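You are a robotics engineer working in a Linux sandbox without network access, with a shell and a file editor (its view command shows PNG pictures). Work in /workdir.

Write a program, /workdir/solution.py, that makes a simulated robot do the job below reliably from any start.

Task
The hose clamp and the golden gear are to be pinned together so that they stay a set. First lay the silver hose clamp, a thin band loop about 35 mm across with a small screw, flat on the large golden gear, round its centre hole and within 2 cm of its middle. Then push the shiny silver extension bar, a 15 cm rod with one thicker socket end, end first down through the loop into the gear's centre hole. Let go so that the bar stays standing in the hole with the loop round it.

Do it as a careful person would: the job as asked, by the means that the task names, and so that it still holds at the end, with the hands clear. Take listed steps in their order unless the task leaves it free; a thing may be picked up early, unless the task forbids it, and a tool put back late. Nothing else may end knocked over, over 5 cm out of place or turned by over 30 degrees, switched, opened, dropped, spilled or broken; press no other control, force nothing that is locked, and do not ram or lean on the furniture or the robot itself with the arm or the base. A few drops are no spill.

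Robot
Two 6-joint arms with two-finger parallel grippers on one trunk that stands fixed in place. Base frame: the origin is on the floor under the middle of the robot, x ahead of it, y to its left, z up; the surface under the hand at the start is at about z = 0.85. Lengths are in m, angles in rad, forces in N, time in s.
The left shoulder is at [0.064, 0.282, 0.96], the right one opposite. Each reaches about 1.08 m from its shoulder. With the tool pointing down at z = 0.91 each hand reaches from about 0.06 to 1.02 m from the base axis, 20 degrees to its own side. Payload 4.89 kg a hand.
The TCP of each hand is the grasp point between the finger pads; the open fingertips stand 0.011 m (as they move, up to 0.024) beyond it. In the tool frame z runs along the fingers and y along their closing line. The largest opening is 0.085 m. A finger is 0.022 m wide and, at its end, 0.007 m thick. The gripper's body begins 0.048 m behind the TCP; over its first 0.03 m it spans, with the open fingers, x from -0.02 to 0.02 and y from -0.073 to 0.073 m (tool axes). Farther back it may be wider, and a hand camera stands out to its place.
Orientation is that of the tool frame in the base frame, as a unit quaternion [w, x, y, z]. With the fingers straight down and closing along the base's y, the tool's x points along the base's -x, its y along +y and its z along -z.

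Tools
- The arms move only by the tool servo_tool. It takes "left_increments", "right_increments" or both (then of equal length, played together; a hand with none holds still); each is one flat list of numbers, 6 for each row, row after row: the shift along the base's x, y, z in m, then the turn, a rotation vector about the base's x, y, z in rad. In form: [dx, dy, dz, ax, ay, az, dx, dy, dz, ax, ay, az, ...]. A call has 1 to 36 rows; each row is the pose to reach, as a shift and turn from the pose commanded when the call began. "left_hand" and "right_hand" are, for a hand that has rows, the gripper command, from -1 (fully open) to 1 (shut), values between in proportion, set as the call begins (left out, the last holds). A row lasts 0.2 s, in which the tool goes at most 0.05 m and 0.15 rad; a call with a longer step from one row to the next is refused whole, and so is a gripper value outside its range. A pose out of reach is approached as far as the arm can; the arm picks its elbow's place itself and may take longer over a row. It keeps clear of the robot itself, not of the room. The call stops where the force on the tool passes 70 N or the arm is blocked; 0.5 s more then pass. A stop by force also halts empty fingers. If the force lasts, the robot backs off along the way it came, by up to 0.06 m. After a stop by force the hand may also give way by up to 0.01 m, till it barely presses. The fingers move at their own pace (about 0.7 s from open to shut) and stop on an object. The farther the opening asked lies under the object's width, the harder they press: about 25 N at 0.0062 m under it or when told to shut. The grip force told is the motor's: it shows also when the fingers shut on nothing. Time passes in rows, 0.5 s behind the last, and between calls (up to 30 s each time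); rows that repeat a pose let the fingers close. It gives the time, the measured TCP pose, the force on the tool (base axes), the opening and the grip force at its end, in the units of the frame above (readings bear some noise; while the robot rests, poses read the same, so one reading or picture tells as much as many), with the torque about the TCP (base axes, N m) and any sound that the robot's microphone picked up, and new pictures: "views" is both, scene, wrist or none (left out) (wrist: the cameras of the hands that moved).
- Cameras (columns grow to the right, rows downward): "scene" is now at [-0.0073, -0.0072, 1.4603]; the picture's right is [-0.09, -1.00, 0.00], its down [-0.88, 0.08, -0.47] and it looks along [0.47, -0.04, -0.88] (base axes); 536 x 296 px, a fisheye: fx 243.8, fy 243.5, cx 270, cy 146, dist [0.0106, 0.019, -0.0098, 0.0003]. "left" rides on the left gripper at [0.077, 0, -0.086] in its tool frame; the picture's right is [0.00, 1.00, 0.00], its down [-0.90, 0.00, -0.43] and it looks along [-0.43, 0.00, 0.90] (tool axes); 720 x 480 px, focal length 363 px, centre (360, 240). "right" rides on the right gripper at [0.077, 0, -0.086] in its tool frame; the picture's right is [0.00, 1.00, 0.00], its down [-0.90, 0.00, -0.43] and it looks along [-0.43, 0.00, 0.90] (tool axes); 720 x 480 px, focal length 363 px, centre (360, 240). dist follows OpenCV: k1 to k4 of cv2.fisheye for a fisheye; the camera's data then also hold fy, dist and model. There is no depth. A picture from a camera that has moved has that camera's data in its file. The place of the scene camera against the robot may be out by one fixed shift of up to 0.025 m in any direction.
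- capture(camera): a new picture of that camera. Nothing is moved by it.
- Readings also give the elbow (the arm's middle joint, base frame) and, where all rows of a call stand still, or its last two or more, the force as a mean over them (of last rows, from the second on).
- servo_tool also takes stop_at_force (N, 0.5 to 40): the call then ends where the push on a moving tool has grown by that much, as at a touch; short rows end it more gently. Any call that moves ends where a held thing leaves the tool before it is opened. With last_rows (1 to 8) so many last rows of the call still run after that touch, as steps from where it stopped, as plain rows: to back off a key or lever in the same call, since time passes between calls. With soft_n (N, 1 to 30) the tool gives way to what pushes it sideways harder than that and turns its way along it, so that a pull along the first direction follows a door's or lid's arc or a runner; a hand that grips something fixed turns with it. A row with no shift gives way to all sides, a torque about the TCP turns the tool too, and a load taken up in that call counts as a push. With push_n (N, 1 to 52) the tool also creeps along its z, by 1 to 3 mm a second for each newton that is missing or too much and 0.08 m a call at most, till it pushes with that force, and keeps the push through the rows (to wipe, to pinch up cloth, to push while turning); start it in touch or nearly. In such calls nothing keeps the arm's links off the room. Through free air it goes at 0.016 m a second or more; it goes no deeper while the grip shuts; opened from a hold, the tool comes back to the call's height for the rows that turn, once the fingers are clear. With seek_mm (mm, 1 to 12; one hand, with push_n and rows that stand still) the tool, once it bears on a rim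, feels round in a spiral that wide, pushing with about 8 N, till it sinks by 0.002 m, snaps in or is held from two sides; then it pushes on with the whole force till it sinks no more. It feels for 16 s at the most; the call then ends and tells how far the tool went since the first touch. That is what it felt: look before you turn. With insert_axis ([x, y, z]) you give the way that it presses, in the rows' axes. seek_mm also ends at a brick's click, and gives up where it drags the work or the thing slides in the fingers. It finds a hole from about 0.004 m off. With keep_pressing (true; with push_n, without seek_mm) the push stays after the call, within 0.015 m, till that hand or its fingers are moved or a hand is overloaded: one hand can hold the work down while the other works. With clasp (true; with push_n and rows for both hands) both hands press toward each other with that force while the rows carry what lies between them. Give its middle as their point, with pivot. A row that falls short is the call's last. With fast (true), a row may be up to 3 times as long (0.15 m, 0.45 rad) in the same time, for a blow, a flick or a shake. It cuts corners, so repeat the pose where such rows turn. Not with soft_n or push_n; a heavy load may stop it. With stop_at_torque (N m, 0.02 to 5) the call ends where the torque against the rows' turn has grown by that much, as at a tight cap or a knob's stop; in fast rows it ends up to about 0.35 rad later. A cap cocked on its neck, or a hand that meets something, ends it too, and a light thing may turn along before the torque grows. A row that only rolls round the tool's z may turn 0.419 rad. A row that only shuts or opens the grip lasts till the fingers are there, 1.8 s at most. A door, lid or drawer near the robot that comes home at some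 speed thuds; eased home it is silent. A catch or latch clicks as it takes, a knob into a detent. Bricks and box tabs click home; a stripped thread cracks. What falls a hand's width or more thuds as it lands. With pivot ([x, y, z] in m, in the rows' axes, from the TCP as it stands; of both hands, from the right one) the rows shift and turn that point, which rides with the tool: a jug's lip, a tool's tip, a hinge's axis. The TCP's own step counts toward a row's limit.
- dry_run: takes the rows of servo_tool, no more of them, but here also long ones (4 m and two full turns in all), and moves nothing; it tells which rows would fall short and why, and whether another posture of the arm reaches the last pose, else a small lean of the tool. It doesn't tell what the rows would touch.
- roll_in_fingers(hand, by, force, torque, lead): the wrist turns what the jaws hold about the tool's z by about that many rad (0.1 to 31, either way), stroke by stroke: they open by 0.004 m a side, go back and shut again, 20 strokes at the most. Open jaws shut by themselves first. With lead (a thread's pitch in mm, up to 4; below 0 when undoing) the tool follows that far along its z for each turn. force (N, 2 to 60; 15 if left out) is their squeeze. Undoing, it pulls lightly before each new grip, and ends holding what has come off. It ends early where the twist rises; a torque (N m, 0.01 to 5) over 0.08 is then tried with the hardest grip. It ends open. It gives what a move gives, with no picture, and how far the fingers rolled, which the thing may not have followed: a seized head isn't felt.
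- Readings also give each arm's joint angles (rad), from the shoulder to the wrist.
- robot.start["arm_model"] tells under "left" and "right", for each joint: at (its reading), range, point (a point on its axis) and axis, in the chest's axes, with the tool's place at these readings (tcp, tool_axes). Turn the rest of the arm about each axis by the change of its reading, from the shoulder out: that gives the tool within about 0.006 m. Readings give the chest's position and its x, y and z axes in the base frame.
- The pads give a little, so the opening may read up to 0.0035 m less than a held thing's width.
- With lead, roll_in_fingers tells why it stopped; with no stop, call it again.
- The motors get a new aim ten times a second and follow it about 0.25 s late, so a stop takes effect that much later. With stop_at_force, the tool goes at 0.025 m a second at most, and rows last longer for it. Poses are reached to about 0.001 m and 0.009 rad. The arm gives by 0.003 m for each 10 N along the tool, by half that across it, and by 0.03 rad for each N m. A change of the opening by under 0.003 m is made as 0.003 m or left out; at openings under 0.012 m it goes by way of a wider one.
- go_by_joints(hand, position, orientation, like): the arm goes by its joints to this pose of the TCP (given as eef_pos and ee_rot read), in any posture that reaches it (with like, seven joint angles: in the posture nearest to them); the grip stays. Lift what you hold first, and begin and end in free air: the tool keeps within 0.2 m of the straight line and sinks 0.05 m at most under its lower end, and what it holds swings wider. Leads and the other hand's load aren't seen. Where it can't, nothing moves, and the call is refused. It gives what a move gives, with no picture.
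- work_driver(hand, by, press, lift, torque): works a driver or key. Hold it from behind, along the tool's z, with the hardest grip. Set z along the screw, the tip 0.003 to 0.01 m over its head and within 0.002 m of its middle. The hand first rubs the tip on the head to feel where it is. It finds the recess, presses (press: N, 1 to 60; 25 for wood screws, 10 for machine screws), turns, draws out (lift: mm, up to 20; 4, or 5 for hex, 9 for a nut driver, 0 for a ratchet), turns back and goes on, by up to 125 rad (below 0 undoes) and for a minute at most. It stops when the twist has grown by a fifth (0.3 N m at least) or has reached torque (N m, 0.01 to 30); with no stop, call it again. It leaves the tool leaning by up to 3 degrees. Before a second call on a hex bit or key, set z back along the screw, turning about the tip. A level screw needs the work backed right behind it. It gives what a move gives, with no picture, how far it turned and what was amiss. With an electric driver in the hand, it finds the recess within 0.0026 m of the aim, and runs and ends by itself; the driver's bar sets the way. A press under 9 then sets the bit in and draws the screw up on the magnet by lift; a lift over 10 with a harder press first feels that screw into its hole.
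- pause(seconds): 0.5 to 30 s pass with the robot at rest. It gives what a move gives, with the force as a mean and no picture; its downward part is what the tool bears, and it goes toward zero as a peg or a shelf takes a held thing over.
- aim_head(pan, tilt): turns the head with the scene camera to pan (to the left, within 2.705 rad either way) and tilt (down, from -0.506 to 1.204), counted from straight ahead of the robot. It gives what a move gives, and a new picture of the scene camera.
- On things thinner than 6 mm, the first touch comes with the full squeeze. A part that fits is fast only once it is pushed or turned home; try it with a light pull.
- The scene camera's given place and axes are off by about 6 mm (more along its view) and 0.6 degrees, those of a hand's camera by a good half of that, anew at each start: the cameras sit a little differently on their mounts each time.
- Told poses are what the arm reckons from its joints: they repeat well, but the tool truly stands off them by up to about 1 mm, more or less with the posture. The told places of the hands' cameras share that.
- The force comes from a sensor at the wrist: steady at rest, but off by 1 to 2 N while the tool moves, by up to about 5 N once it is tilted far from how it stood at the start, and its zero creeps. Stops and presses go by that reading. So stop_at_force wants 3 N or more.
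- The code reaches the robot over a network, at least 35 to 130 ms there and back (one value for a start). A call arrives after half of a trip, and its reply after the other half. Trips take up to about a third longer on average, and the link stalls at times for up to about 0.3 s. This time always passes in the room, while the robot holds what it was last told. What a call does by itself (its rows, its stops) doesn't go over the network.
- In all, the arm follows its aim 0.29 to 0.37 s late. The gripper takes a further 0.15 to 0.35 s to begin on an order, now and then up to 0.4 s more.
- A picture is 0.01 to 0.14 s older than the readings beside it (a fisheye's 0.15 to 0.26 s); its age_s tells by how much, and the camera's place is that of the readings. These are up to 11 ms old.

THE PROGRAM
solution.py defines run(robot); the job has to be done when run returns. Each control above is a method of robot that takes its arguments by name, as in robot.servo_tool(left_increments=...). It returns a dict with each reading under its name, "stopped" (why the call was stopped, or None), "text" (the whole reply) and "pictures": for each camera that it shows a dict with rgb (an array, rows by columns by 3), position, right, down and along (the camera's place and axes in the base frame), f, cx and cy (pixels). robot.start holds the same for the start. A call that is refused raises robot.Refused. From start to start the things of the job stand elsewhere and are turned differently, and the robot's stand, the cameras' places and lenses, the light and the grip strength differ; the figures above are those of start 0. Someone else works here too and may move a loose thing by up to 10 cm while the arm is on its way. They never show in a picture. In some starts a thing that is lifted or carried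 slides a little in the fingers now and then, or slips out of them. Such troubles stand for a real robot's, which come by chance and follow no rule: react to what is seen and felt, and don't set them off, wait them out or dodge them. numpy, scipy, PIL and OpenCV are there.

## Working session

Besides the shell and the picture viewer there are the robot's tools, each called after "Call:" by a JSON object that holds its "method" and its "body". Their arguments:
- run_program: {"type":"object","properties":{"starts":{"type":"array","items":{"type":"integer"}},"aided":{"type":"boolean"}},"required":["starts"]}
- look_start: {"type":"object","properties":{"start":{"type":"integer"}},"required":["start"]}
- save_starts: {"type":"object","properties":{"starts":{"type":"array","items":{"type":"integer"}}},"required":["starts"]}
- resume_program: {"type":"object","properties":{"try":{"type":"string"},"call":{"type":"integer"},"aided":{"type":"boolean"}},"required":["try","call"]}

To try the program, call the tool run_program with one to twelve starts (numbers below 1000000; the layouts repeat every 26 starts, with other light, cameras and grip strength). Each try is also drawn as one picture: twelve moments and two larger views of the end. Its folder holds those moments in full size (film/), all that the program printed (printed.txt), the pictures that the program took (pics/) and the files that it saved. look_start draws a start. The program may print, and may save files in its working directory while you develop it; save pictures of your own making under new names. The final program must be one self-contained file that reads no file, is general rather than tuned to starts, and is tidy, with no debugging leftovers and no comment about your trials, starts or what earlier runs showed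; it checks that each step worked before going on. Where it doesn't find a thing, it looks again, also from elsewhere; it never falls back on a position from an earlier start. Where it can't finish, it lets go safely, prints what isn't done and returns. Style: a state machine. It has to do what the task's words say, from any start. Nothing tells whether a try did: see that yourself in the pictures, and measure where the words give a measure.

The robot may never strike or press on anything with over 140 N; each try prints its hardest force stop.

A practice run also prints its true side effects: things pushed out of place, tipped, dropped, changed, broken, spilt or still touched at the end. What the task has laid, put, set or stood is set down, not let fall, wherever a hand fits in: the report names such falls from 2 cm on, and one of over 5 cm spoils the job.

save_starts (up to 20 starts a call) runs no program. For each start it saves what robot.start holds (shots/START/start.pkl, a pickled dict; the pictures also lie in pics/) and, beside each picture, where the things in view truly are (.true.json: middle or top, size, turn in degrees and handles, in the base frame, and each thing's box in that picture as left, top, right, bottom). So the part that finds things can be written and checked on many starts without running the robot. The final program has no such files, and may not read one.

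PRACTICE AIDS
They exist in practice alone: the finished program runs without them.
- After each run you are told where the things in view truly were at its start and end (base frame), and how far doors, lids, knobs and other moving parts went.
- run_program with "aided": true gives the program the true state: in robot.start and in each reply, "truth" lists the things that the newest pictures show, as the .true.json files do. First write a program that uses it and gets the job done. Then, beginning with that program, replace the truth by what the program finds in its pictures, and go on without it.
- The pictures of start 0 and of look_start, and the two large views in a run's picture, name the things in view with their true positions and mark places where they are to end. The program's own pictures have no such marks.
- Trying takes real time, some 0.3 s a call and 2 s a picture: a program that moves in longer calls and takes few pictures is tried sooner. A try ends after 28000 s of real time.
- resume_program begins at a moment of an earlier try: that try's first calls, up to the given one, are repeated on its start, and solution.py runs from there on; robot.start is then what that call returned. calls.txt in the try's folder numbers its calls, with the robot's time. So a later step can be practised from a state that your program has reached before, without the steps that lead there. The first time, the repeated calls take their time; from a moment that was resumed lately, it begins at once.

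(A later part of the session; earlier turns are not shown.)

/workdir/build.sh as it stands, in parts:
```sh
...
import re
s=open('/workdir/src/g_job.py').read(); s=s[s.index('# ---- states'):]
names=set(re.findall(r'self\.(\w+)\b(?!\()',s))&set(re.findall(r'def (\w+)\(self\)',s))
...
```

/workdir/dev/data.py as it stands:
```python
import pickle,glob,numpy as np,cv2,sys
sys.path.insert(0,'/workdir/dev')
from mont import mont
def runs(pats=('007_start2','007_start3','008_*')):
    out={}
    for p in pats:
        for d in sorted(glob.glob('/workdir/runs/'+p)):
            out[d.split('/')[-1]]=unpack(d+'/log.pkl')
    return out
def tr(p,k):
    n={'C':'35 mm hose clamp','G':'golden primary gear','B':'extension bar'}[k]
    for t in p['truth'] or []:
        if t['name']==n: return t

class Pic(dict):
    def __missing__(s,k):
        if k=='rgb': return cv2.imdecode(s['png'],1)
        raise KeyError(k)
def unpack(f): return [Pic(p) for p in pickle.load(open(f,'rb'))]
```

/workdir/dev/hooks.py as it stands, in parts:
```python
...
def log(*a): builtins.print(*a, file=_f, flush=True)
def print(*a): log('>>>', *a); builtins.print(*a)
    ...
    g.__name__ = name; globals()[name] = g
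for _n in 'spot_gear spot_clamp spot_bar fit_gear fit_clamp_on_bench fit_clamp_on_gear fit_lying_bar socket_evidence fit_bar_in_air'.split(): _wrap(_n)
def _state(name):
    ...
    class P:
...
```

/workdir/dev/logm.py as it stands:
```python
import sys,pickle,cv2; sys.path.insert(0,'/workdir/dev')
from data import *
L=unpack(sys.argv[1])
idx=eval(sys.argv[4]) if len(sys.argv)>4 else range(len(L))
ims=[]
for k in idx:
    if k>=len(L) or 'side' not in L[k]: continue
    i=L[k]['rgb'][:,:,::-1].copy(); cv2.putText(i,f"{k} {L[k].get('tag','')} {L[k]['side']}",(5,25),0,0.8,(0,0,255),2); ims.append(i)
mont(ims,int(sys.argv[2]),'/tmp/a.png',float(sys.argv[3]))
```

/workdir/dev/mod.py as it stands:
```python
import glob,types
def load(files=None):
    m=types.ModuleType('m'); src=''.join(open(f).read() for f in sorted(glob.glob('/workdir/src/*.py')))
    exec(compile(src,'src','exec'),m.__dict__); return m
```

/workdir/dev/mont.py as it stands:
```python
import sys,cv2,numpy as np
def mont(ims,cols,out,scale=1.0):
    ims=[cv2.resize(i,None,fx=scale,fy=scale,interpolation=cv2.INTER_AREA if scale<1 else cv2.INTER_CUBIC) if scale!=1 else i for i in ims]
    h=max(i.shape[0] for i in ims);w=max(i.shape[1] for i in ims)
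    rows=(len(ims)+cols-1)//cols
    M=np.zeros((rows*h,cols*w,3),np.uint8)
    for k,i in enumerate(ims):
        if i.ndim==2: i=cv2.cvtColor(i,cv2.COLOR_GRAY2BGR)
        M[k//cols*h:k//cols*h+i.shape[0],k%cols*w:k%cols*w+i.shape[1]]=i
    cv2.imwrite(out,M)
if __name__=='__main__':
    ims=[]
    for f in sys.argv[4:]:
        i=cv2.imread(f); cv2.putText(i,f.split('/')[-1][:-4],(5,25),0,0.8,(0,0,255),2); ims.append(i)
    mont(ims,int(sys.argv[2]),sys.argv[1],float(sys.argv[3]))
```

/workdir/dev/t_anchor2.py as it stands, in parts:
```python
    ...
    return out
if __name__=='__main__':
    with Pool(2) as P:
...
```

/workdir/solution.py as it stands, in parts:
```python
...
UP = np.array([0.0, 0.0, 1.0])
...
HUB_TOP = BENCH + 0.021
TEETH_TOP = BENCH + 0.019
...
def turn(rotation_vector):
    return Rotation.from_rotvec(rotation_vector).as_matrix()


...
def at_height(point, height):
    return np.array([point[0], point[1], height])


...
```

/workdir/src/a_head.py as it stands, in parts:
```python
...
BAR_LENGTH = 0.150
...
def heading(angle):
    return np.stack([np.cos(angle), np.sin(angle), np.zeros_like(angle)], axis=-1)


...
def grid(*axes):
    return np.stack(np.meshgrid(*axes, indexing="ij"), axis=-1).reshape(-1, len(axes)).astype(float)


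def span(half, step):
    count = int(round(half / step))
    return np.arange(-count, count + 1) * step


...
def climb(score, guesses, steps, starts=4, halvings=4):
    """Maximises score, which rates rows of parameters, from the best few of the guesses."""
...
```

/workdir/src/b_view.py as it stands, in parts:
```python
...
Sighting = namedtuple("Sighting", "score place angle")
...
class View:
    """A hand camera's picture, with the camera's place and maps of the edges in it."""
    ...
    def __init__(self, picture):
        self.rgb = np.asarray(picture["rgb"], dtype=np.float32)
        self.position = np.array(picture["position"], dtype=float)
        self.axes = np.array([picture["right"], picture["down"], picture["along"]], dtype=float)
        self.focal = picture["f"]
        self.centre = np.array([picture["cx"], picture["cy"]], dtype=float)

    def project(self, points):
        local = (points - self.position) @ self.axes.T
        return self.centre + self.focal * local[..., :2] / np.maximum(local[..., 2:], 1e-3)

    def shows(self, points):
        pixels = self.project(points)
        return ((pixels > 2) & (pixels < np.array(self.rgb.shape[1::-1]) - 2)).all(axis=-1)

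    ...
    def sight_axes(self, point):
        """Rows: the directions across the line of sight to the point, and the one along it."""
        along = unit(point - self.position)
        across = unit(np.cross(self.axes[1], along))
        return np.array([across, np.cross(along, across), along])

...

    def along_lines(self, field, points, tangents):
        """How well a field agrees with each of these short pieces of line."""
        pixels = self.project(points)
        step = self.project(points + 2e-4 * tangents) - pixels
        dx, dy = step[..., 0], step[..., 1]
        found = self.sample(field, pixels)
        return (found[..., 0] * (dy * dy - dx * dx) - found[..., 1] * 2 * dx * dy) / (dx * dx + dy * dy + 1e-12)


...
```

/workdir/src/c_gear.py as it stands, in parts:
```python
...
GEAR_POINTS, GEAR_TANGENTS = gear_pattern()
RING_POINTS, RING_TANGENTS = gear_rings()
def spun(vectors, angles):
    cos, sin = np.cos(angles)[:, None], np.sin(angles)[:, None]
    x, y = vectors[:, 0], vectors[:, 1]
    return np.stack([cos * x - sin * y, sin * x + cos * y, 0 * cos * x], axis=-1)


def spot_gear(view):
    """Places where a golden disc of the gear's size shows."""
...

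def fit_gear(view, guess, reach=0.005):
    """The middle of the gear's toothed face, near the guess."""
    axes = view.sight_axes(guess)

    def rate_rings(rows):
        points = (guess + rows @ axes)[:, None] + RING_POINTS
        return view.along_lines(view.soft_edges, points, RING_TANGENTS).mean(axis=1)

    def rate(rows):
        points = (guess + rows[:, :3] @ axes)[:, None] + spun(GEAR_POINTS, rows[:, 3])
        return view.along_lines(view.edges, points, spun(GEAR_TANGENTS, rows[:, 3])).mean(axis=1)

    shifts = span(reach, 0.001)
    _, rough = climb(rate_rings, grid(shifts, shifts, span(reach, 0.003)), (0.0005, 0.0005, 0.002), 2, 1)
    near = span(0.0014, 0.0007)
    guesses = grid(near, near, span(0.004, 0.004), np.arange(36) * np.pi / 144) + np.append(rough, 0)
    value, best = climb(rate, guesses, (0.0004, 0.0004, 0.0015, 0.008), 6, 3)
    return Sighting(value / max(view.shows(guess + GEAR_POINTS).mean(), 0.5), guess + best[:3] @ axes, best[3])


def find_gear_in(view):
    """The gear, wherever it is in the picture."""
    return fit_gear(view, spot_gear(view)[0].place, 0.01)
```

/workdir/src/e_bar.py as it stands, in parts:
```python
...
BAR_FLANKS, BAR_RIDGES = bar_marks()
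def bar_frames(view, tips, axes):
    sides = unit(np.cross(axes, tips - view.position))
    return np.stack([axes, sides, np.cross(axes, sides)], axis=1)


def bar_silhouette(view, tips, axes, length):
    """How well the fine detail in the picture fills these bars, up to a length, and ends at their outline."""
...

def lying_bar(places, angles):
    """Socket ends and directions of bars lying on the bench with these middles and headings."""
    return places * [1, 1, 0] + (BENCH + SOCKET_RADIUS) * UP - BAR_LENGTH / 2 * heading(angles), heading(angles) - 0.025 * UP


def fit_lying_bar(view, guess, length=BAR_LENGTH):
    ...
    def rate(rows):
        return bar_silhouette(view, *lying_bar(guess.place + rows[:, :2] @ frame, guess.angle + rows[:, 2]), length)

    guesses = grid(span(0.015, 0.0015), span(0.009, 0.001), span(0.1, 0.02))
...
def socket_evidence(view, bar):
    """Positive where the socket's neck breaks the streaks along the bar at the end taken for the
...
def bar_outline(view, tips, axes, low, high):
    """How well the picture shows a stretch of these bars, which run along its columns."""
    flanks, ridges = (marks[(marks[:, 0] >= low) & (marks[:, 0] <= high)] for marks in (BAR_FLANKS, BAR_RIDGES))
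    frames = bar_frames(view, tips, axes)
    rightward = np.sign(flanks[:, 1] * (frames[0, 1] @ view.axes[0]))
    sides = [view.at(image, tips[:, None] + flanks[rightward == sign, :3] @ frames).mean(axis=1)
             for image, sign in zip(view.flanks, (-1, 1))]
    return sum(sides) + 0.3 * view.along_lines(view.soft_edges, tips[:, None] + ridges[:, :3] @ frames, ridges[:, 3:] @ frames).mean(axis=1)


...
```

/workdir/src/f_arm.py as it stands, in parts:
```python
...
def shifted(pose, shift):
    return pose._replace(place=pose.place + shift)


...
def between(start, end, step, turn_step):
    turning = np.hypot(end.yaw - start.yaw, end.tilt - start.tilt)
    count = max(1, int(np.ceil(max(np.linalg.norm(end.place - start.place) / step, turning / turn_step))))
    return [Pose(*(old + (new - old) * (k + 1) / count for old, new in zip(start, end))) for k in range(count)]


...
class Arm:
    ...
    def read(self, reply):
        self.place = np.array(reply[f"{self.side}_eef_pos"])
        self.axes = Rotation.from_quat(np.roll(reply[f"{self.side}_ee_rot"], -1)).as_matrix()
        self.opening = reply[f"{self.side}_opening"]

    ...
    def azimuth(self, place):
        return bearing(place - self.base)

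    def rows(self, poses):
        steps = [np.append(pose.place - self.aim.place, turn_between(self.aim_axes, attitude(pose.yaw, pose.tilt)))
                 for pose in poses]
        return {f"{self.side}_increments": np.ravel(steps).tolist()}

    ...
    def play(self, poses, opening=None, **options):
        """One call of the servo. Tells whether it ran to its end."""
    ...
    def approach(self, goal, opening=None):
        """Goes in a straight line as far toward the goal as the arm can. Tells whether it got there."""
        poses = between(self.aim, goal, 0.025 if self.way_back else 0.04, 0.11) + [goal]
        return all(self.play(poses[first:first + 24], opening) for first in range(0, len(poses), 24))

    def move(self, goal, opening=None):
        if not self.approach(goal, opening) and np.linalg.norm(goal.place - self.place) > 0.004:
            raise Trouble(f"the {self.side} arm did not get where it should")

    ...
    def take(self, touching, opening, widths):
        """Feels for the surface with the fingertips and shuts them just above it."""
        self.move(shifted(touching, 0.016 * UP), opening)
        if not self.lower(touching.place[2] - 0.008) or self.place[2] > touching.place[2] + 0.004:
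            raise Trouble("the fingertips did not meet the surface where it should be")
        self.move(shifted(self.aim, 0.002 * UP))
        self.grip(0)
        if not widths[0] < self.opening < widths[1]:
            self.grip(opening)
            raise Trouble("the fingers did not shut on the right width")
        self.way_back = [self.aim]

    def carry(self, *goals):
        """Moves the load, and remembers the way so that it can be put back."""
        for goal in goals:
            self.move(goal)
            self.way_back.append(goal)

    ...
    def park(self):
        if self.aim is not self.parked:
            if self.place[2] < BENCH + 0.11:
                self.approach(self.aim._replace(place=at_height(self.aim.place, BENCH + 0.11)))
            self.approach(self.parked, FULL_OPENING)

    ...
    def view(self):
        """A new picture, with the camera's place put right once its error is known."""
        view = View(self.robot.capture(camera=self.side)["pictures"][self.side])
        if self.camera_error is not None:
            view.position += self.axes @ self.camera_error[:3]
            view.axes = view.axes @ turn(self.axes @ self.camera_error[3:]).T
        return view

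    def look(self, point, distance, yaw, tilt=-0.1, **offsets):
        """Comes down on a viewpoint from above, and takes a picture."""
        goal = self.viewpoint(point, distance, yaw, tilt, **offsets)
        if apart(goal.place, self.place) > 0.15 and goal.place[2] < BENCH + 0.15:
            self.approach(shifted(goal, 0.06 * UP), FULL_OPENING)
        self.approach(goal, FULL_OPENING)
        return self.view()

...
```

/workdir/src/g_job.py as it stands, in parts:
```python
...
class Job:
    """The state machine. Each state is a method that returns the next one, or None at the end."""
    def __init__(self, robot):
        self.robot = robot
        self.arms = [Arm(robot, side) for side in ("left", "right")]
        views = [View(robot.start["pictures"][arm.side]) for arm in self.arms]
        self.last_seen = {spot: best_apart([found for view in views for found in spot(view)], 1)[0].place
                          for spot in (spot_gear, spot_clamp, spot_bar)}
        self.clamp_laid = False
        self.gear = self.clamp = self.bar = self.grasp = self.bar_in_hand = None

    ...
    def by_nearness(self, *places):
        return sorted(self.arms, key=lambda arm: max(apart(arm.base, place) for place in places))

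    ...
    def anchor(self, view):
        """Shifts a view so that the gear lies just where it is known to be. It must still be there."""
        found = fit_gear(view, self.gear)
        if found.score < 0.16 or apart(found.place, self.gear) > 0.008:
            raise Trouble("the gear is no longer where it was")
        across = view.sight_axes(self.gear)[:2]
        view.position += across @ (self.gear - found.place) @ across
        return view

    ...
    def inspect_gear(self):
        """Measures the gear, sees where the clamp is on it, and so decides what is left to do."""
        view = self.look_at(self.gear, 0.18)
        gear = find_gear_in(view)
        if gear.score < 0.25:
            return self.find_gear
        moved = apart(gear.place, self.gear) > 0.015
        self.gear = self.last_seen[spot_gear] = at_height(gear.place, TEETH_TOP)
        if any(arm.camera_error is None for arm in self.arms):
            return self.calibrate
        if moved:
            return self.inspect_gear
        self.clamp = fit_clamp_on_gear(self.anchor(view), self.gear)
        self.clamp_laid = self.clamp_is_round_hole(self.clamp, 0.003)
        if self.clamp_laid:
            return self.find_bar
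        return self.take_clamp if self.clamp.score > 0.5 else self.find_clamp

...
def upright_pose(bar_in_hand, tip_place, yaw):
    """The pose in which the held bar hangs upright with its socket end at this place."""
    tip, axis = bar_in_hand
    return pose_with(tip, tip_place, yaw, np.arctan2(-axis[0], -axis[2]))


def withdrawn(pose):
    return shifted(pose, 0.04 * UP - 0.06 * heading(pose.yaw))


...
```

```bash
cd /workdir && python dev/logm.py runs/011_start20/log.pkl 2 1 "[20,32]"; cp /tmp/a.png /tmp/b.png; python - <<'E'
import sys; sys.path.insert(0,'/workdir/dev')
from data import *
ims=[]
for r in ('008_start1','008_start13'):
    L=unpack(f'/workdir/runs/{r}/log.pkl'); print(r,len(L),[(t['name'],t['centre'],t['yaw'],t['tilt']) for t in L[-1]['truth'] if 'bar' in t['name'] or 'gear' in t['name'] or 'clamp' in t['name']]); ims.append(L[-1]['rgb'][:,:,::-1])
cv2.imwrite('/tmp/a.png',np.vstack([cv2.imread('/tmp/b.png'),np.hstack(ims)]))
E
```

```text
008_start1 23 [('35 mm hose clamp', [0.612, -0.073, 0.875], 172.0, 0), ('golden primary gear', [0.614, -0.081, 0.86], 15.0, 0), ('extension bar', [0.621, -0.015, 0.873], 84.0, 138)]
008_start13 31 [('35 mm hose clamp', [0.513, -0.129, 0.876], 8.0, 4), ('golden primary gear', [0.505, -0.135, 0.86], 97.0, 0), ('extension bar', [0.566, -0.108, 0.872], 27.0, 163)]
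```

View /tmp/a.png

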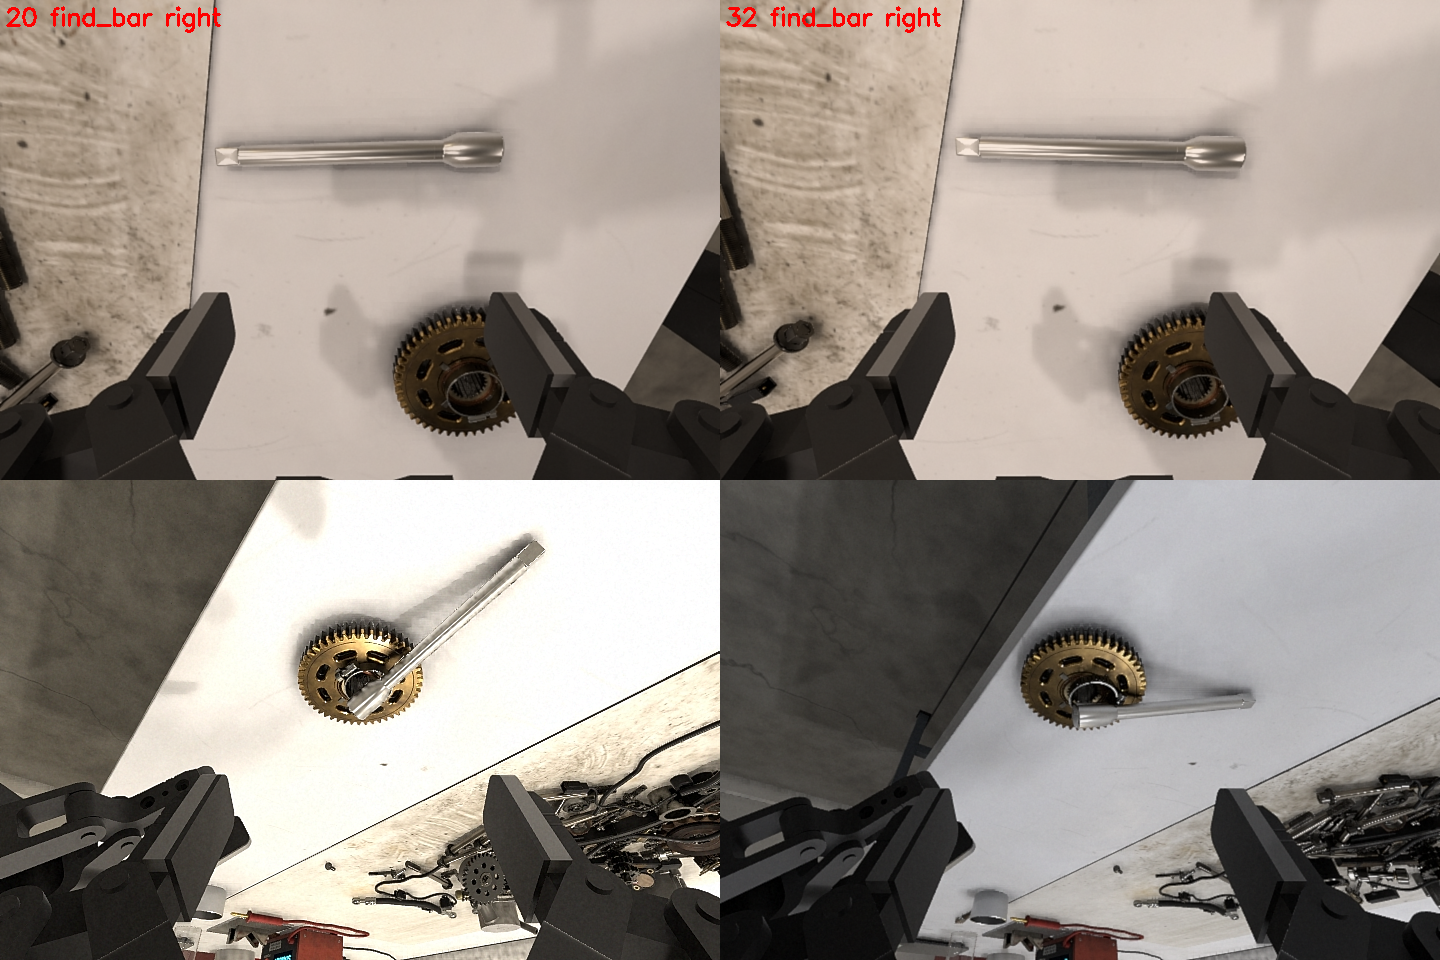

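```bash
cd /workdir && cat > dev/common.py <<'E'
import sys,re,glob; sys.path.insert(0,'/workdir/dev')
from data import *
from mod import load
from multiprocessing import Pool
M=load(); globals().update({k:v for k,v in vars(M).items() if not k.startswith('__')})
np.set_printoptions(suppress=True,linewidth=200)
def dirs(pats): return [d for p in pats.split() for d in sorted(glob.glob('/workdir/runs/'+p)) if glob.glob(d+'/log.pkl')]
def pmap(job,items):
    with Pool(2) as P: return [r for o in P.map(job,items,1) for r in o]
E
cat > dev/t_bar3.py <<'E'
from common import *
def ridges(view,tips,axes,length,field):
    R=BAR_RIDGES[BAR_RIDGES[:,0]<=length]; fr=bar_frames(view,tips,axes)
    return view.along_lines(field,tips[:,None]+R[:,:3]@fr,R[:,3:]@fr).mean(axis=1)
def flank(view,tips,axes,length,field):
    R=BAR_FLANKS[BAR_FLANKS[:,0]<=0.03]; fr=bar_frames(view,tips,axes)
    return view.along_lines(field,tips[:,None]+R[:,:3]@fr,R[:,3:]@fr).mean(axis=1)
def fit(view,guess,w,w2,length=BAR_LENGTH):
    frame = heading(guess.angle + np.array([0, np.pi / 2]))
    def rate(rows):
        b=lying_bar(guess.place + rows[:, :2] @ frame, guess.angle + rows[:, 2])
        return bar_silhouette(view,*b,length)+w*ridges(view,*b,length,view.soft_edges)+(w2*flank(view,*b,length,view.soft_edges) if w2 else 0)
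    value,best=climb(rate,grid(span(0.015, 0.0015), span(0.009, 0.001), span(0.1, 0.02)),(0.001,0.0005,0.01),4,2)
    return Sighting(value, guess.place + best[:2] @ frame, guess.angle + best[2])
V=[(0,0),(0.3,0),(0.6,0),(0.4,0.3)]
def job(d):
    L=unpack(d+'/log.pkl'); out=[]; rng=np.random.default_rng(1); n=0
    for k,p in enumerate(L):
        if p.get('tag')!='find_bar' or p['position'][2]>1.075 or n>2: continue
        t=tr(p,'B')
        if not t: continue
        n+=1; v=View(p); a=np.radians(t['yaw']); c=np.array(t['centre']); c[2]=0.8556
        g=Sighting(0,c+rng.uniform(-.007,.007)*heading(np.array(a))+rng.uniform(-.003,.003)*heading(np.array(a+1.57)),a+0.03)
        row=[]
        for w in V:
            f=fit(v,g,*w); b=fit(v,g._replace(angle=g.angle+np.pi),*w)
            row.append([f.score,f.score-b.score,(f.place-c)@heading(np.array(a))*1000,socket_evidence(v,f),socket_evidence(v,b)])
        out.append((d[-8:],k,np.array(row)))
    return out
if __name__=='__main__':
    R=pmap(job,dirs(sys.argv[1]))
    A=np.array([r[2] for r in R]); print(len(A))
    for i,w in enumerate(V): print(w,'min',A[:,i].min(0).round(2),'max',A[:,i].max(0).round(2),'med',np.median(A[:,i],0).round(2))
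E
cd dev; time python t_bar3.py '010* 011*'
```

```text
24
(0, 0) min [ 0.4   0.01 -2.98 -3.15 -4.53] max [ 0.73  0.21 10.09  5.07 -0.59] med [ 0.63  0.16  1.43  4.08 -3.54]
(0.3, 0) min [ 0.4   0.03 -3.86  3.24 -4.54] max [ 0.74  0.26  1.63  5.74 -1.15] med [ 0.63  0.18  0.28  4.26 -3.53]
(0.6, 0) min [ 0.42  0.05 -1.87  3.23 -6.38] max [ 0.77  0.31  1.38  5.7  -1.63] med [ 0.65  0.23  0.01  4.26 -3.69]
(0.4, 0.3) min [ 0.5   0.05 -1.85  3.06 -6.32] max [ 0.85  0.3   1.63  5.68 -1.78] med [ 0.73  0.23  0.18  4.26 -3.82]
real	0m8.694s
user	0m15.345s
sys	0m0.576s
```

```bash
cd /workdir && python - <<'E'
import re
def sub(f,a,b):
    s=open(f).read(); assert s.count(a)==1,(f,a,s.count(a)); open(f,'w').write(s.replace(a,b))
f='src/c_gear.py'
s=open(f).read(); s=s[:s.index('def fit_gear')]+'''def match_gear(view, guess, guesses):
    """The best match of the gear's pattern. Rows of guesses: shifts in the sight's axes, and the gear's turn."""
    axes = view.sight_axes(guess)

    def rate(rows):
        points = (guess + rows[:, :3] @ axes)[:, None] + spun(GEAR_POINTS, rows[:, 3])
        return view.along_lines(view.edges, points, spun(GEAR_TANGENTS, rows[:, 3])).mean(axis=1)

    value, best = climb(rate, guesses, (0.0004, 0.0004, 0.0015, 0.008), 6, 3)
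    return Sighting(value / max(view.shows(guess + GEAR_POINTS).mean(), 0.5), guess + best[:3] @ axes, best[3])


def fit_gear(view):
    """The middle and the turn of the gear's toothed face, wherever it is in the picture."""
    guess = spot_gear(view)[0].place
    axes = view.sight_axes(guess)

    def rate(rows):
        points = (guess + rows @ axes)[:, None] + RING_POINTS
        return view.along_lines(view.soft_edges, points, RING_TANGENTS).mean(axis=1)

    shifts, near = span(0.01, 0.001), span(0.0014, 0.0007)
    _, rough = climb(rate, grid(shifts, shifts, span(0.009, 0.003)), (0.0005, 0.0005, 0.002), 2, 1)
    return match_gear(view, guess + rough @ axes, grid(near, near, span(0.004, 0.004), np.arange(36) * np.pi / 144))


def refit_gear(view, place, angle):
    """The same for a gear whose place and turn are known closely. It may be partly hidden or seen aslant."""
    shifts = span(0.005, 0.0005)
    return match_gear(view, place, grid(shifts, shifts, span(0.003, 0.003), angle + span(0.015, 0.015)))
'''
open(f,'w').write(s)
for f in ('src/f_arm.py','src/g_job.py'):
    s=open(f).read().replace('find_gear_in(','fit_gear('); open(f,'w').write(s)

f='src/e_bar.py'
sub(f,'''def lying_bar(places''','''def bar_ridges(view, tips, axes, low, high):
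    """How well the picture shows the ends and ridges on a stretch of these bars."""
    ridges, frames = BAR_RIDGES[(BAR_RIDGES[:, 0] >= low) & (BAR_RIDGES[:, 0] <= high)], bar_frames(view, tips, axes)
    return view.along_lines(view.soft_edges, tips[:, None] + ridges[:, :3] @ frames, ridges[:, 3:] @ frames).mean(axis=1)


def lying_bar(places''')
sub(f,'''        return bar_silhouette(view, *lying_bar(guess.place + rows[:, :2] @ frame, guess.angle + rows[:, 2]), length)
''','''        bars = lying_bar(guess.place + rows[:, :2] @ frame, guess.angle + rows[:, 2])
        return bar_silhouette(view, *bars, length) + 0.6 * bar_ridges(view, *bars, 0, length)
''')
sub(f,'''    flanks, ridges = (marks[(marks[:, 0] >= low) & (marks[:, 0] <= high)] for marks in (BAR_FLANKS, BAR_RIDGES))
    frames = bar_frames(view, tips, axes)
''','''    flanks, frames = BAR_FLANKS[(BAR_FLANKS[:, 0] >= low) & (BAR_FLANKS[:, 0] <= high)], bar_frames(view, tips, axes)
''')
sub(f,'''0.3 * view.along_lines(view.soft_edges, tips[:, None] + ridges[:, :3] @ frames, ridges[:, 3:] @ frames).mean(axis=1)''','''0.3 * bar_ridges(view, tips, axes, low, high)''')

f='src/b_view.py'
sub(f,'''    def along_lines(''','''    def overlook(self, points):
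        """Takes what lies within the outline of these points for bare bench."""
        cv2.fillConvexPoly(self.not_bench, cv2.convexHull((self.project(points) * self.ZOOM).astype(np.int32)), 0)

    def along_lines(''')

f='src/g_job.py'
sub(f,'found = fit_gear(view, self.gear)\n        if found.score < 0.16','found = refit_gear(view, self.gear, self.gear_turn)\n        if found.score < 0.135')
sub(f,'self.gear = self.clamp = self.bar','self.gear = self.gear_turn = self.clamp = self.bar')
sub(f,'''at_height(gear.place, TEETH_TOP)
''','''at_height(gear.place, TEETH_TOP)
        self.gear_turn = gear.angle
''')
sub('src/f_arm.py','0.016 * UP','0.022 * UP')
E
sed -i "s/'spot_gear spot_clamp spot_bar fit_gear /'spot_gear spot_clamp spot_bar fit_gear refit_gear /" dev/hooks.py
cat > dev/drop.py <<'E'


# ======== practice only: drop the load on purpose, then take survey pictures
import os
_rng = np.random.default_rng(int.from_bytes(os.urandom(4), 'little'))
def bring_bar(self):
    arm, facing = self.grasp.arm, self.grasp.facing
    over = upright_pose(self.bar_in_hand, at_height(self.gear, HUB_TOP + 0.026), facing)
    arm.carry(self.grasp.upright)
    poses = between(arm.aim, over, 0.025, 0.11)
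    k = int(_rng.integers(0, 3))
    arm.way_back = []
    if k == 0:
        off = _rng.normal(0, 0.004, 3) * [1, 1, 0]
        arm.move(shifted(over, off)); arm.play([arm.aim] * 5, 0.03)
    else:
        n = max(1, len(poses) - 2 - int(_rng.integers(0, 3)))
        arm.play(poses[:n]); arm.play(poses[n:] + [over] * 3, 0.03)
    log('dropped', k)
    arm.move(withdrawn(arm.aim)); arm.approach(shifted(arm.aim, 0.1 * UP)); arm.park()
    a = self.by_nearness(self.gear)[0]
    _S['state'] = 'survey'
    for d, sw, t in ((0.34, 0.7, 0.5), (0.34, -0.7, 0.5), (0.34, 0, -0.2), (0.3, 1.0, -0.2)):
        a.look(self.gear, d, a.azimuth(self.gear) + sw, t)
    a.park()
Job.bring_bar = bring_bar
E
./build.sh dev && cat dev/drop.py >> solution.py; for d in runs/011_*; do echo $d $(grep -A1 -E 'refit|fit_gear' $d/trace.txt | grep -c .) $(grep fit_bar_in_air $d/trace.txt | awk '{print $2}' | tr -d '[' | tr '\n' ' '); done
```

```text
1124 solution.py
runs/011_start1 76 0.555 0.615 0.849 0.760 0.789
runs/011_start11 64 0.466 0.792 0.802 0.574
runs/011_start13 64 0.551 0.821 0.786 0.826
runs/011_start14 64 0.574 0.722 0.730 0.744
runs/011_start15 64 0.677 0.826 0.770 0.655
runs/011_start16 68 0.812 0.747 0.730 0.753
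runs/011_start17 90 0.496 0.523 0.460 0.489 0.452 0.520 0.501 0.436
runs/011_start19 64 0.492 0.896 0.807 0.701
runs/011_start20 64 0.440 0.755 0.766 0.631
runs/011_start21 132 0.513 0.573 0.552 0.558 0.551 0.573 0.553 0.604 0.532 0.569
runs/011_start25 64 0.633 0.853 0.844 0.738
runs/011_start9 68 0.559 0.895 0.845 0.885
```

Call:
{"method": "run_program", "body": {"starts": [2,3,4,5,6,7,8,10,12,18,22,23], "aided": true}}

```text
start 2: the program ran to its end; ended at 218 s after 117 calls; force stops 0; side effects: none; picture: runs/012_start2/film.png
truly, at the start (base frame, m): 35 mm hose clamp middle [0.754, 0.026, 0.854], turned -70.0 degrees; golden primary gear middle [0.645, 0.19, 0.86], turned 177.0 degrees; extension bar middle [0.656, 0.008, 0.859], turned -123.0 degrees
truly, at the end (base frame, m): 35 mm hose clamp middle [0.646, 0.195, 0.875], turned -75.0 degrees; golden primary gear middle [0.645, 0.19, 0.86], turned 177.0 degrees; extension bar middle [0.564, 0.08, 0.855], turned 166.0 degrees
truly, parts that move: oil pump gear turns from 0 (shut) to 360 (open) degrees: -0 at the start, -0 to -0 on the way, -0 at the end
take_bar: the fingers did not shut on the right width

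start 3: the program ran to its end; ended at 261 s after 146 calls; force stops 0; side effects: none; picture: runs/012_start3/film.png
truly, at the start (base frame, m): 35 mm hose clamp middle [0.793, 0.178, 0.854], turned -75.0 degrees; golden primary gear middle [0.607, -0.15, 0.86], turned 139.0 degrees; extension bar middle [0.665, -0.047, 0.859], turned -172.0 degrees
truly, at the end (base frame, m): 35 mm hose clamp middle [0.607, -0.153, 0.875], turned -73.0 degrees; golden primary gear middle [0.607, -0.15, 0.86], turned 139.0 degrees; extension bar middle [0.666, -0.101, 0.925], turned -160.0 degrees
truly, parts that move: oil pump gear turns from 0 (shut) to 360 (open) degrees: -0 at the start, -0 to -0 on the way, -0 at the end
take_bar: the fingers did not shut on the right width
bring_bar: the load slipped out of the fingers
take_bar: the load slipped out of the fingers

start 4: the program ran to its end; ended at 154 s after 86 calls; force stops 0; side effects: none; picture: runs/012_start4/film.png
truly, at the start (base frame, m): 35 mm hose clamp middle [0.654, 0.294, 0.854], turned -7.0 degrees; golden primary gear middle [0.603, 0.064, 0.86], turned 66.0 degrees; extension bar middle [0.608, -0.195, 0.859], turned 161.0 degrees
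truly, at the end (base frame, m): 35 mm hose clamp middle [0.606, 0.064, 0.875], turned -7.0 degrees; golden primary gear middle [0.603, 0.064, 0.86], turned 66.0 degrees; extension bar middle [0.698, 0.016, 0.857], turned 93.0 degrees
truly, parts that move: oil pump gear turns from 0 (shut) to 360 (open) degrees: -0 at the start, -0 to -0 on the way, -0 at the end

start 5: the program ran to its end; ended at 187 s after 107 calls; force stops 0; side effects: none; picture: runs/012_start5/film.png
truly, at the start (base frame, m): 35 mm hose clamp middle [0.678, 0.34, 0.854], turned 33.0 degrees; golden primary gear middle [0.546, 0.066, 0.86], turned 179.0 degrees; extension bar middle [0.616, -0.144, 0.859], turned -94.0 degrees
truly, at the end (base frame, m): 35 mm hose clamp middle [0.545, 0.069, 0.875], turned 35.0 degrees; golden primary gear middle [0.546, 0.066, 0.86], turned 179.0 degrees; extension bar middle [0.629, 0.036, 0.859], turned 90.0 degrees; steel oil cup middle [0.75, -0.66, 0.873], turned -90.0 degrees
truly, parts that move: oil pump gear turns from 0 (shut) to 360 (open) degrees: -0 at the start, -0 to -0 on the way, -0 at the end
take_bar: the fingers did not shut on the right width

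start 6: the program ran to its end; ended at 187 s after 106 calls; force stops 0; side effects: none; picture: runs/012_start6/film.png
truly, at the start (base frame, m): 35 mm hose clamp middle [0.692, 0.282, 0.854], turned 63.0 degrees; golden primary gear middle [0.52, 0.153, 0.86], turned 35.0 degrees; extension bar middle [0.611, -0.135, 0.859], turned -43.0 degrees
truly, at the end (base frame, m): 35 mm hose clamp middle [0.522, 0.156, 0.875], turned 63.0 degrees; golden primary gear middle [0.52, 0.153, 0.86], turned 35.0 degrees; extension bar middle [0.581, 0.128, 0.858], turned 66.0 degrees; steel oil cup middle [0.7, -0.61, 0.873], turned -90.0 degrees
truly, parts that move: oil pump gear turns from 0 (shut) to 360 (open) degrees: -0 at the start, -0 to -0 on the way, -0 at the end
take_bar: the fingers did not shut on the right width

start 7: the program ran to its end; ended at 167 s after 90 calls; force stops 0; side effects: none; picture: runs/012_start7/film.png
truly, at the start (base frame, m): 35 mm hose clamp middle [0.567, 0.208, 0.854], turned -158.0 degrees; golden primary gear middle [0.677, -0.033, 0.86], turned 6.0 degrees; extension bar middle [0.668, -0.39, 0.859], turned -144.0 degrees; brass cable eye middle [0.954, 0.148, 0.87], turned 107.0 degrees; thin black lead middle [0.958, 0.164, 0.857]; M6 x 25 flange bolt middle [0.846, -0.388, 0.857], turned 147.0 degrees; earth lead middle [1.02, 0.22, 0.858]; black wire connector middle [0.903, -0.007, 0.858], turned -141.0 degrees; ribbed starter cable middle [1.026, 0.181, 0.863]; rubber grommet middle [0.982, 0.072, 0.858], turned -90.0 degrees; booted cable terminal middle [1.042, 0.321, 0.862], turned 51.0 degrees; M10 x 105 head bolt middle [0.904, -0.026, 0.86], turned -129.0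 degrees
truly, at the end (base frame, m): 35 mm hose clamp middle [0.673, -0.035, 0.875], turned -157.0 degrees; golden primary gear middle [0.677, -0.033, 0.86], turned 6.0 degrees; extension bar middle [0.676, -0.034, 0.925], turned -148.0 degrees; steel oil cup middle [0.75, -0.66, 0.873], turned -90.0 degrees
truly, parts that move: oil pump gear turns from 0 (shut) to 360 (open) degrees: -0 at the start, -0 to -0 on the way, -0 at the end

start 8: the program ran to its end; ended at 497 s after 277 calls; force stops 0; side effects: none; picture: runs/012_start8/film.png
truly, at the start (base frame, m): 35 mm hose clamp middle [0.673, 0.268, 0.854], turned 120.0 degrees; golden primary gear middle [0.598, -0.103, 0.86], turned -146.0 degrees; extension bar middle [0.65, -0.287, 0.859], turned 14.0 degrees; M6 x 25 flange bolt middle [0.896, -0.388, 0.857], turned 147.0 degrees; M6 x 42 flange bolt middle [0.979, -0.354, 0.857], turned 63.0 degrees; M4 x 10 pan screw middle [0.991, -0.355, 0.855], turned -89.0 degrees; steel oil cup middle [0.8, -0.66, 0.873], turned -90.0 degrees; M6 x 25 flange bolt middle [1.0, -0.334, 0.857], turned -86.0 degrees; sealing washer middle [1.004, -0.312, 0.853], turned -90.0 degrees; M6 x 18 socket screw middle [1.017, -0.352, 0.857], turned 93.0 degrees; M10 x 105 head bolt middle [0.972, -0.159, 0.86], turned -77.0 degrees; long pickup cable middle [1.027, -0.337, 0.859]; M5 x 15 flange bolt middle [0.996, -0.188, 0.857], turned -178.0 degrees; M10 x 105 head bolt middle [1.011, -0.195, 0.86], turned -92.0 degrees
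truly, at the end (base frame, m): 35 mm hose clamp middle [0.595, -0.099, 0.875], turned 121.0 degrees; golden primary gear middle [0.598, -0.103, 0.86], turned -146.0 degrees; extension bar middle [0.76, -0.22, 0.857], turned 9.0 degrees
truly, parts that move: oil pump gear turns from 0 (shut) to 360 (open) degrees: -0 at the start, -0 to -0 on the way, -0 at the end
bring_bar: the load slipped out of the fingers
bring_bar: the load slipped out of the fingers
take_bar: the load slipped out of the fingers
take_bar: the bar is not held where it should be
take_bar: the load slipped out of the fingers
take_bar: the bar is not held where it should be
take_bar: the bar is not held where it should be
take_bar: the bar is not held where it should be
take_bar: the bar is not held where it should be
take_bar: the bar is not held where it should be
Not done: the bar is not in the gear (the same step failed again and again).

start 10: the program ran to its end; ended at 165 s after 89 calls; force stops 0; side effects: none; picture: runs/012_start10/film.png
truly, at the start (base frame, m): 35 mm hose clamp middle [0.673, 0.392, 0.854], turned 98.0 degrees; golden primary gear middle [0.593, -0.023, 0.86], turned 42.0 degrees; extension bar middle [0.536, -0.24, 0.859], turned 56.0 degrees
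truly, at the end (base frame, m): 35 mm hose clamp middle [0.592, -0.019, 0.875], turned 98.0 degrees; golden primary gear middle [0.593, -0.023, 0.86], turned 42.0 degrees; extension bar middle [0.645, -0.078, 0.859], turned 67.0 degrees; steel oil cup middle [0.75, -0.66, 0.873], turned -90.0 degrees

start 12: the program ran to its end; ended at 412 s after 239 calls; force stops 0; side effects: none; picture: runs/012_start12/film.png
truly, at the start (base frame, m): 35 mm hose clamp middle [0.601, 0.188, 0.854], turned 35.0 degrees; golden primary gear middle [0.711, -0.008, 0.86], turned -131.0 degrees; extension bar middle [0.723, -0.288, 0.859], turned 41.0 degrees; M6 x 25 flange bolt middle [0.846, -0.338, 0.857], turned 147.0 degrees; black wire connector middle [0.903, 0.043, 0.858], turned -141.0 degrees; M10 x 105 head bolt middle [0.904, 0.024, 0.86], turned -129.0 degrees
truly, at the end (base frame, m): 35 mm hose clamp middle [0.713, -0.006, 0.875], turned 35.0 degrees; golden primary gear middle [0.711, -0.008, 0.86], turned -131.0 degrees; extension bar middle [0.711, -0.007, 0.925], turned 116.0 degrees; steel oil cup middle [0.75, -0.61, 0.873], turned -90.0 degrees
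truly, parts that move: oil pump gear turns from 0 (shut) to 360 (open) degrees: -0 at the start, -0 to -0 on the way, -0 at the end
take_bar: the fingers did not shut on the right width
take_bar: the load slipped out of the fingers
take_bar: the load slipped out of the fingers
take_bar: the bar is not held where it should be
take_bar: the bar is not held where it should be
take_bar: the bar is not held where it should be
take_bar: the bar is not held where it should be

start 18: the program ran to its end; ended at 149 s after 87 calls; force stops 0; side effects: none; picture: runs/012_start18/film.png
truly, at the start (base frame, m): 35 mm hose clamp middle [0.485, 0.132, 0.854], turned 123.0 degrees; golden primary gear middle [0.684, 0.096, 0.86], turned -110.0 degrees; extension bar middle [0.572, -0.271, 0.859], turned -93.0 degrees; M6 x 25 flange bolt middle [0.796, -0.338, 0.857], turned 147.0 degrees; M6 x 42 flange bolt middle [0.879, -0.304, 0.857], turned 63.0 degrees; M4 x 10 pan screw middle [0.891, -0.305, 0.855], turned -89.0 degrees; M6 x 25 flange bolt middle [0.9, -0.284, 0.857], turned -86.0 degrees; sealing washer middle [0.904, -0.262, 0.853], turned -90.0 degrees; M6 x 18 socket screw middle [0.917, -0.302, 0.857], turned 93.0 degrees; M10 x 105 head bolt middle [0.872, -0.109, 0.86], turned -77.0 degrees; long pickup cable middle [0.927, -0.287, 0.859]; M5 x 15 flange bolt middle [0.896, -0.138, 0.857], turned -178.0 degrees; steel oil cup middle [0.7, -0.61, 0.873], turned -90.0 degrees; M10 x 105 head bolt middle [0.911, -0.145, 0.86], turned -92.0 degrees; M10 x 115 head bolt middle [0.942, -0.253, 0.86], turned -8.0 degrees; oil pump gear middle [0.943, -0.151, 0.89], turned to -0.0 degrees (shut 0.0, open 360.0)
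truly, at the end (base frame, m): 35 mm hose clamp middle [0.682, 0.1, 0.875], turned 125.0 degrees; golden primary gear middle [0.684, 0.096, 0.86], turned -110.0 degrees; extension bar middle [0.683, 0.094, 0.925], turned -109.0 degrees; steel oil cup middle [0.7, -0.61, 0.873], turned -90.0 degrees
truly, parts that move: oil pump gear turns from 0 (shut) to 360 (open) degrees: -0 at the start, -0 to -0 on the way, -0 at the end

start 22: the program ran to its end; ended at 268 s after 149 calls; force stops 0; side effects: extension bar on the floor; picture: runs/012_start22/film.png
truly, at the start (base frame, m): 35 mm hose clamp middle [0.529, 0.307, 0.854], turned -38.0 degrees; golden primary gear middle [0.56, 0.054, 0.86], turned -13.0 degrees; extension bar middle [0.689, -0.147, 0.859], turned -129.0 degrees; brass cable eye middle [0.954, 0.198, 0.87], turned 107.0 degrees; thin black lead middle [0.958, 0.214, 0.857]; M10 x 105 head bolt middle [0.904, 0.024, 0.86], turned -129.0 degrees; M10 x 105 head bolt middle [0.922, -0.109, 0.86], turned -77.0 degrees; black wire connector middle [0.903, 0.043, 0.858], turned -141.0 degrees
truly, at the end (base frame, m): 35 mm hose clamp middle [0.552, 0.058, 0.875], turned -39.0 degrees; golden primary gear middle [0.56, 0.054, 0.86], turned -13.0 degrees; extension bar middle [0.667, 0.058, 0.007], turned -6.0 degrees; steel oil cup middle [0.75, -0.61, 0.873], turned -90.0 degrees
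truly, parts that move: oil pump gear turns from 0 (shut) to 360 (open) degrees: -0 at the start, -0 to -0 on the way, -0 at the end
bring_bar: the load slipped out of the fingers
take_bar: the load slipped out of the fingers
take_bar: the load slipped out of the fingers

start 23: the program ran to its end; ended at 160 s after 86 calls; force stops 0; side effects: none; picture: runs/012_start23/film.png
truly, at the start (base frame, m): 35 mm hose clamp middle [0.634, 0.418, 0.854], turned -3.0 degrees; golden primary gear middle [0.545, 0.106, 0.86], turned -96.0 degrees; extension bar middle [0.626, -0.132, 0.859], turned 54.0 degrees
truly, at the end (base frame, m): 35 mm hose clamp middle [0.547, 0.105, 0.875], turned -1.0 degrees; golden primary gear middle [0.545, 0.106, 0.86], turned -96.0 degrees; extension bar middle [0.637, 0.112, 0.856], turned 106.0 degrees; steel oil cup middle [0.75, -0.61, 0.873], turned -90.0 degrees
```

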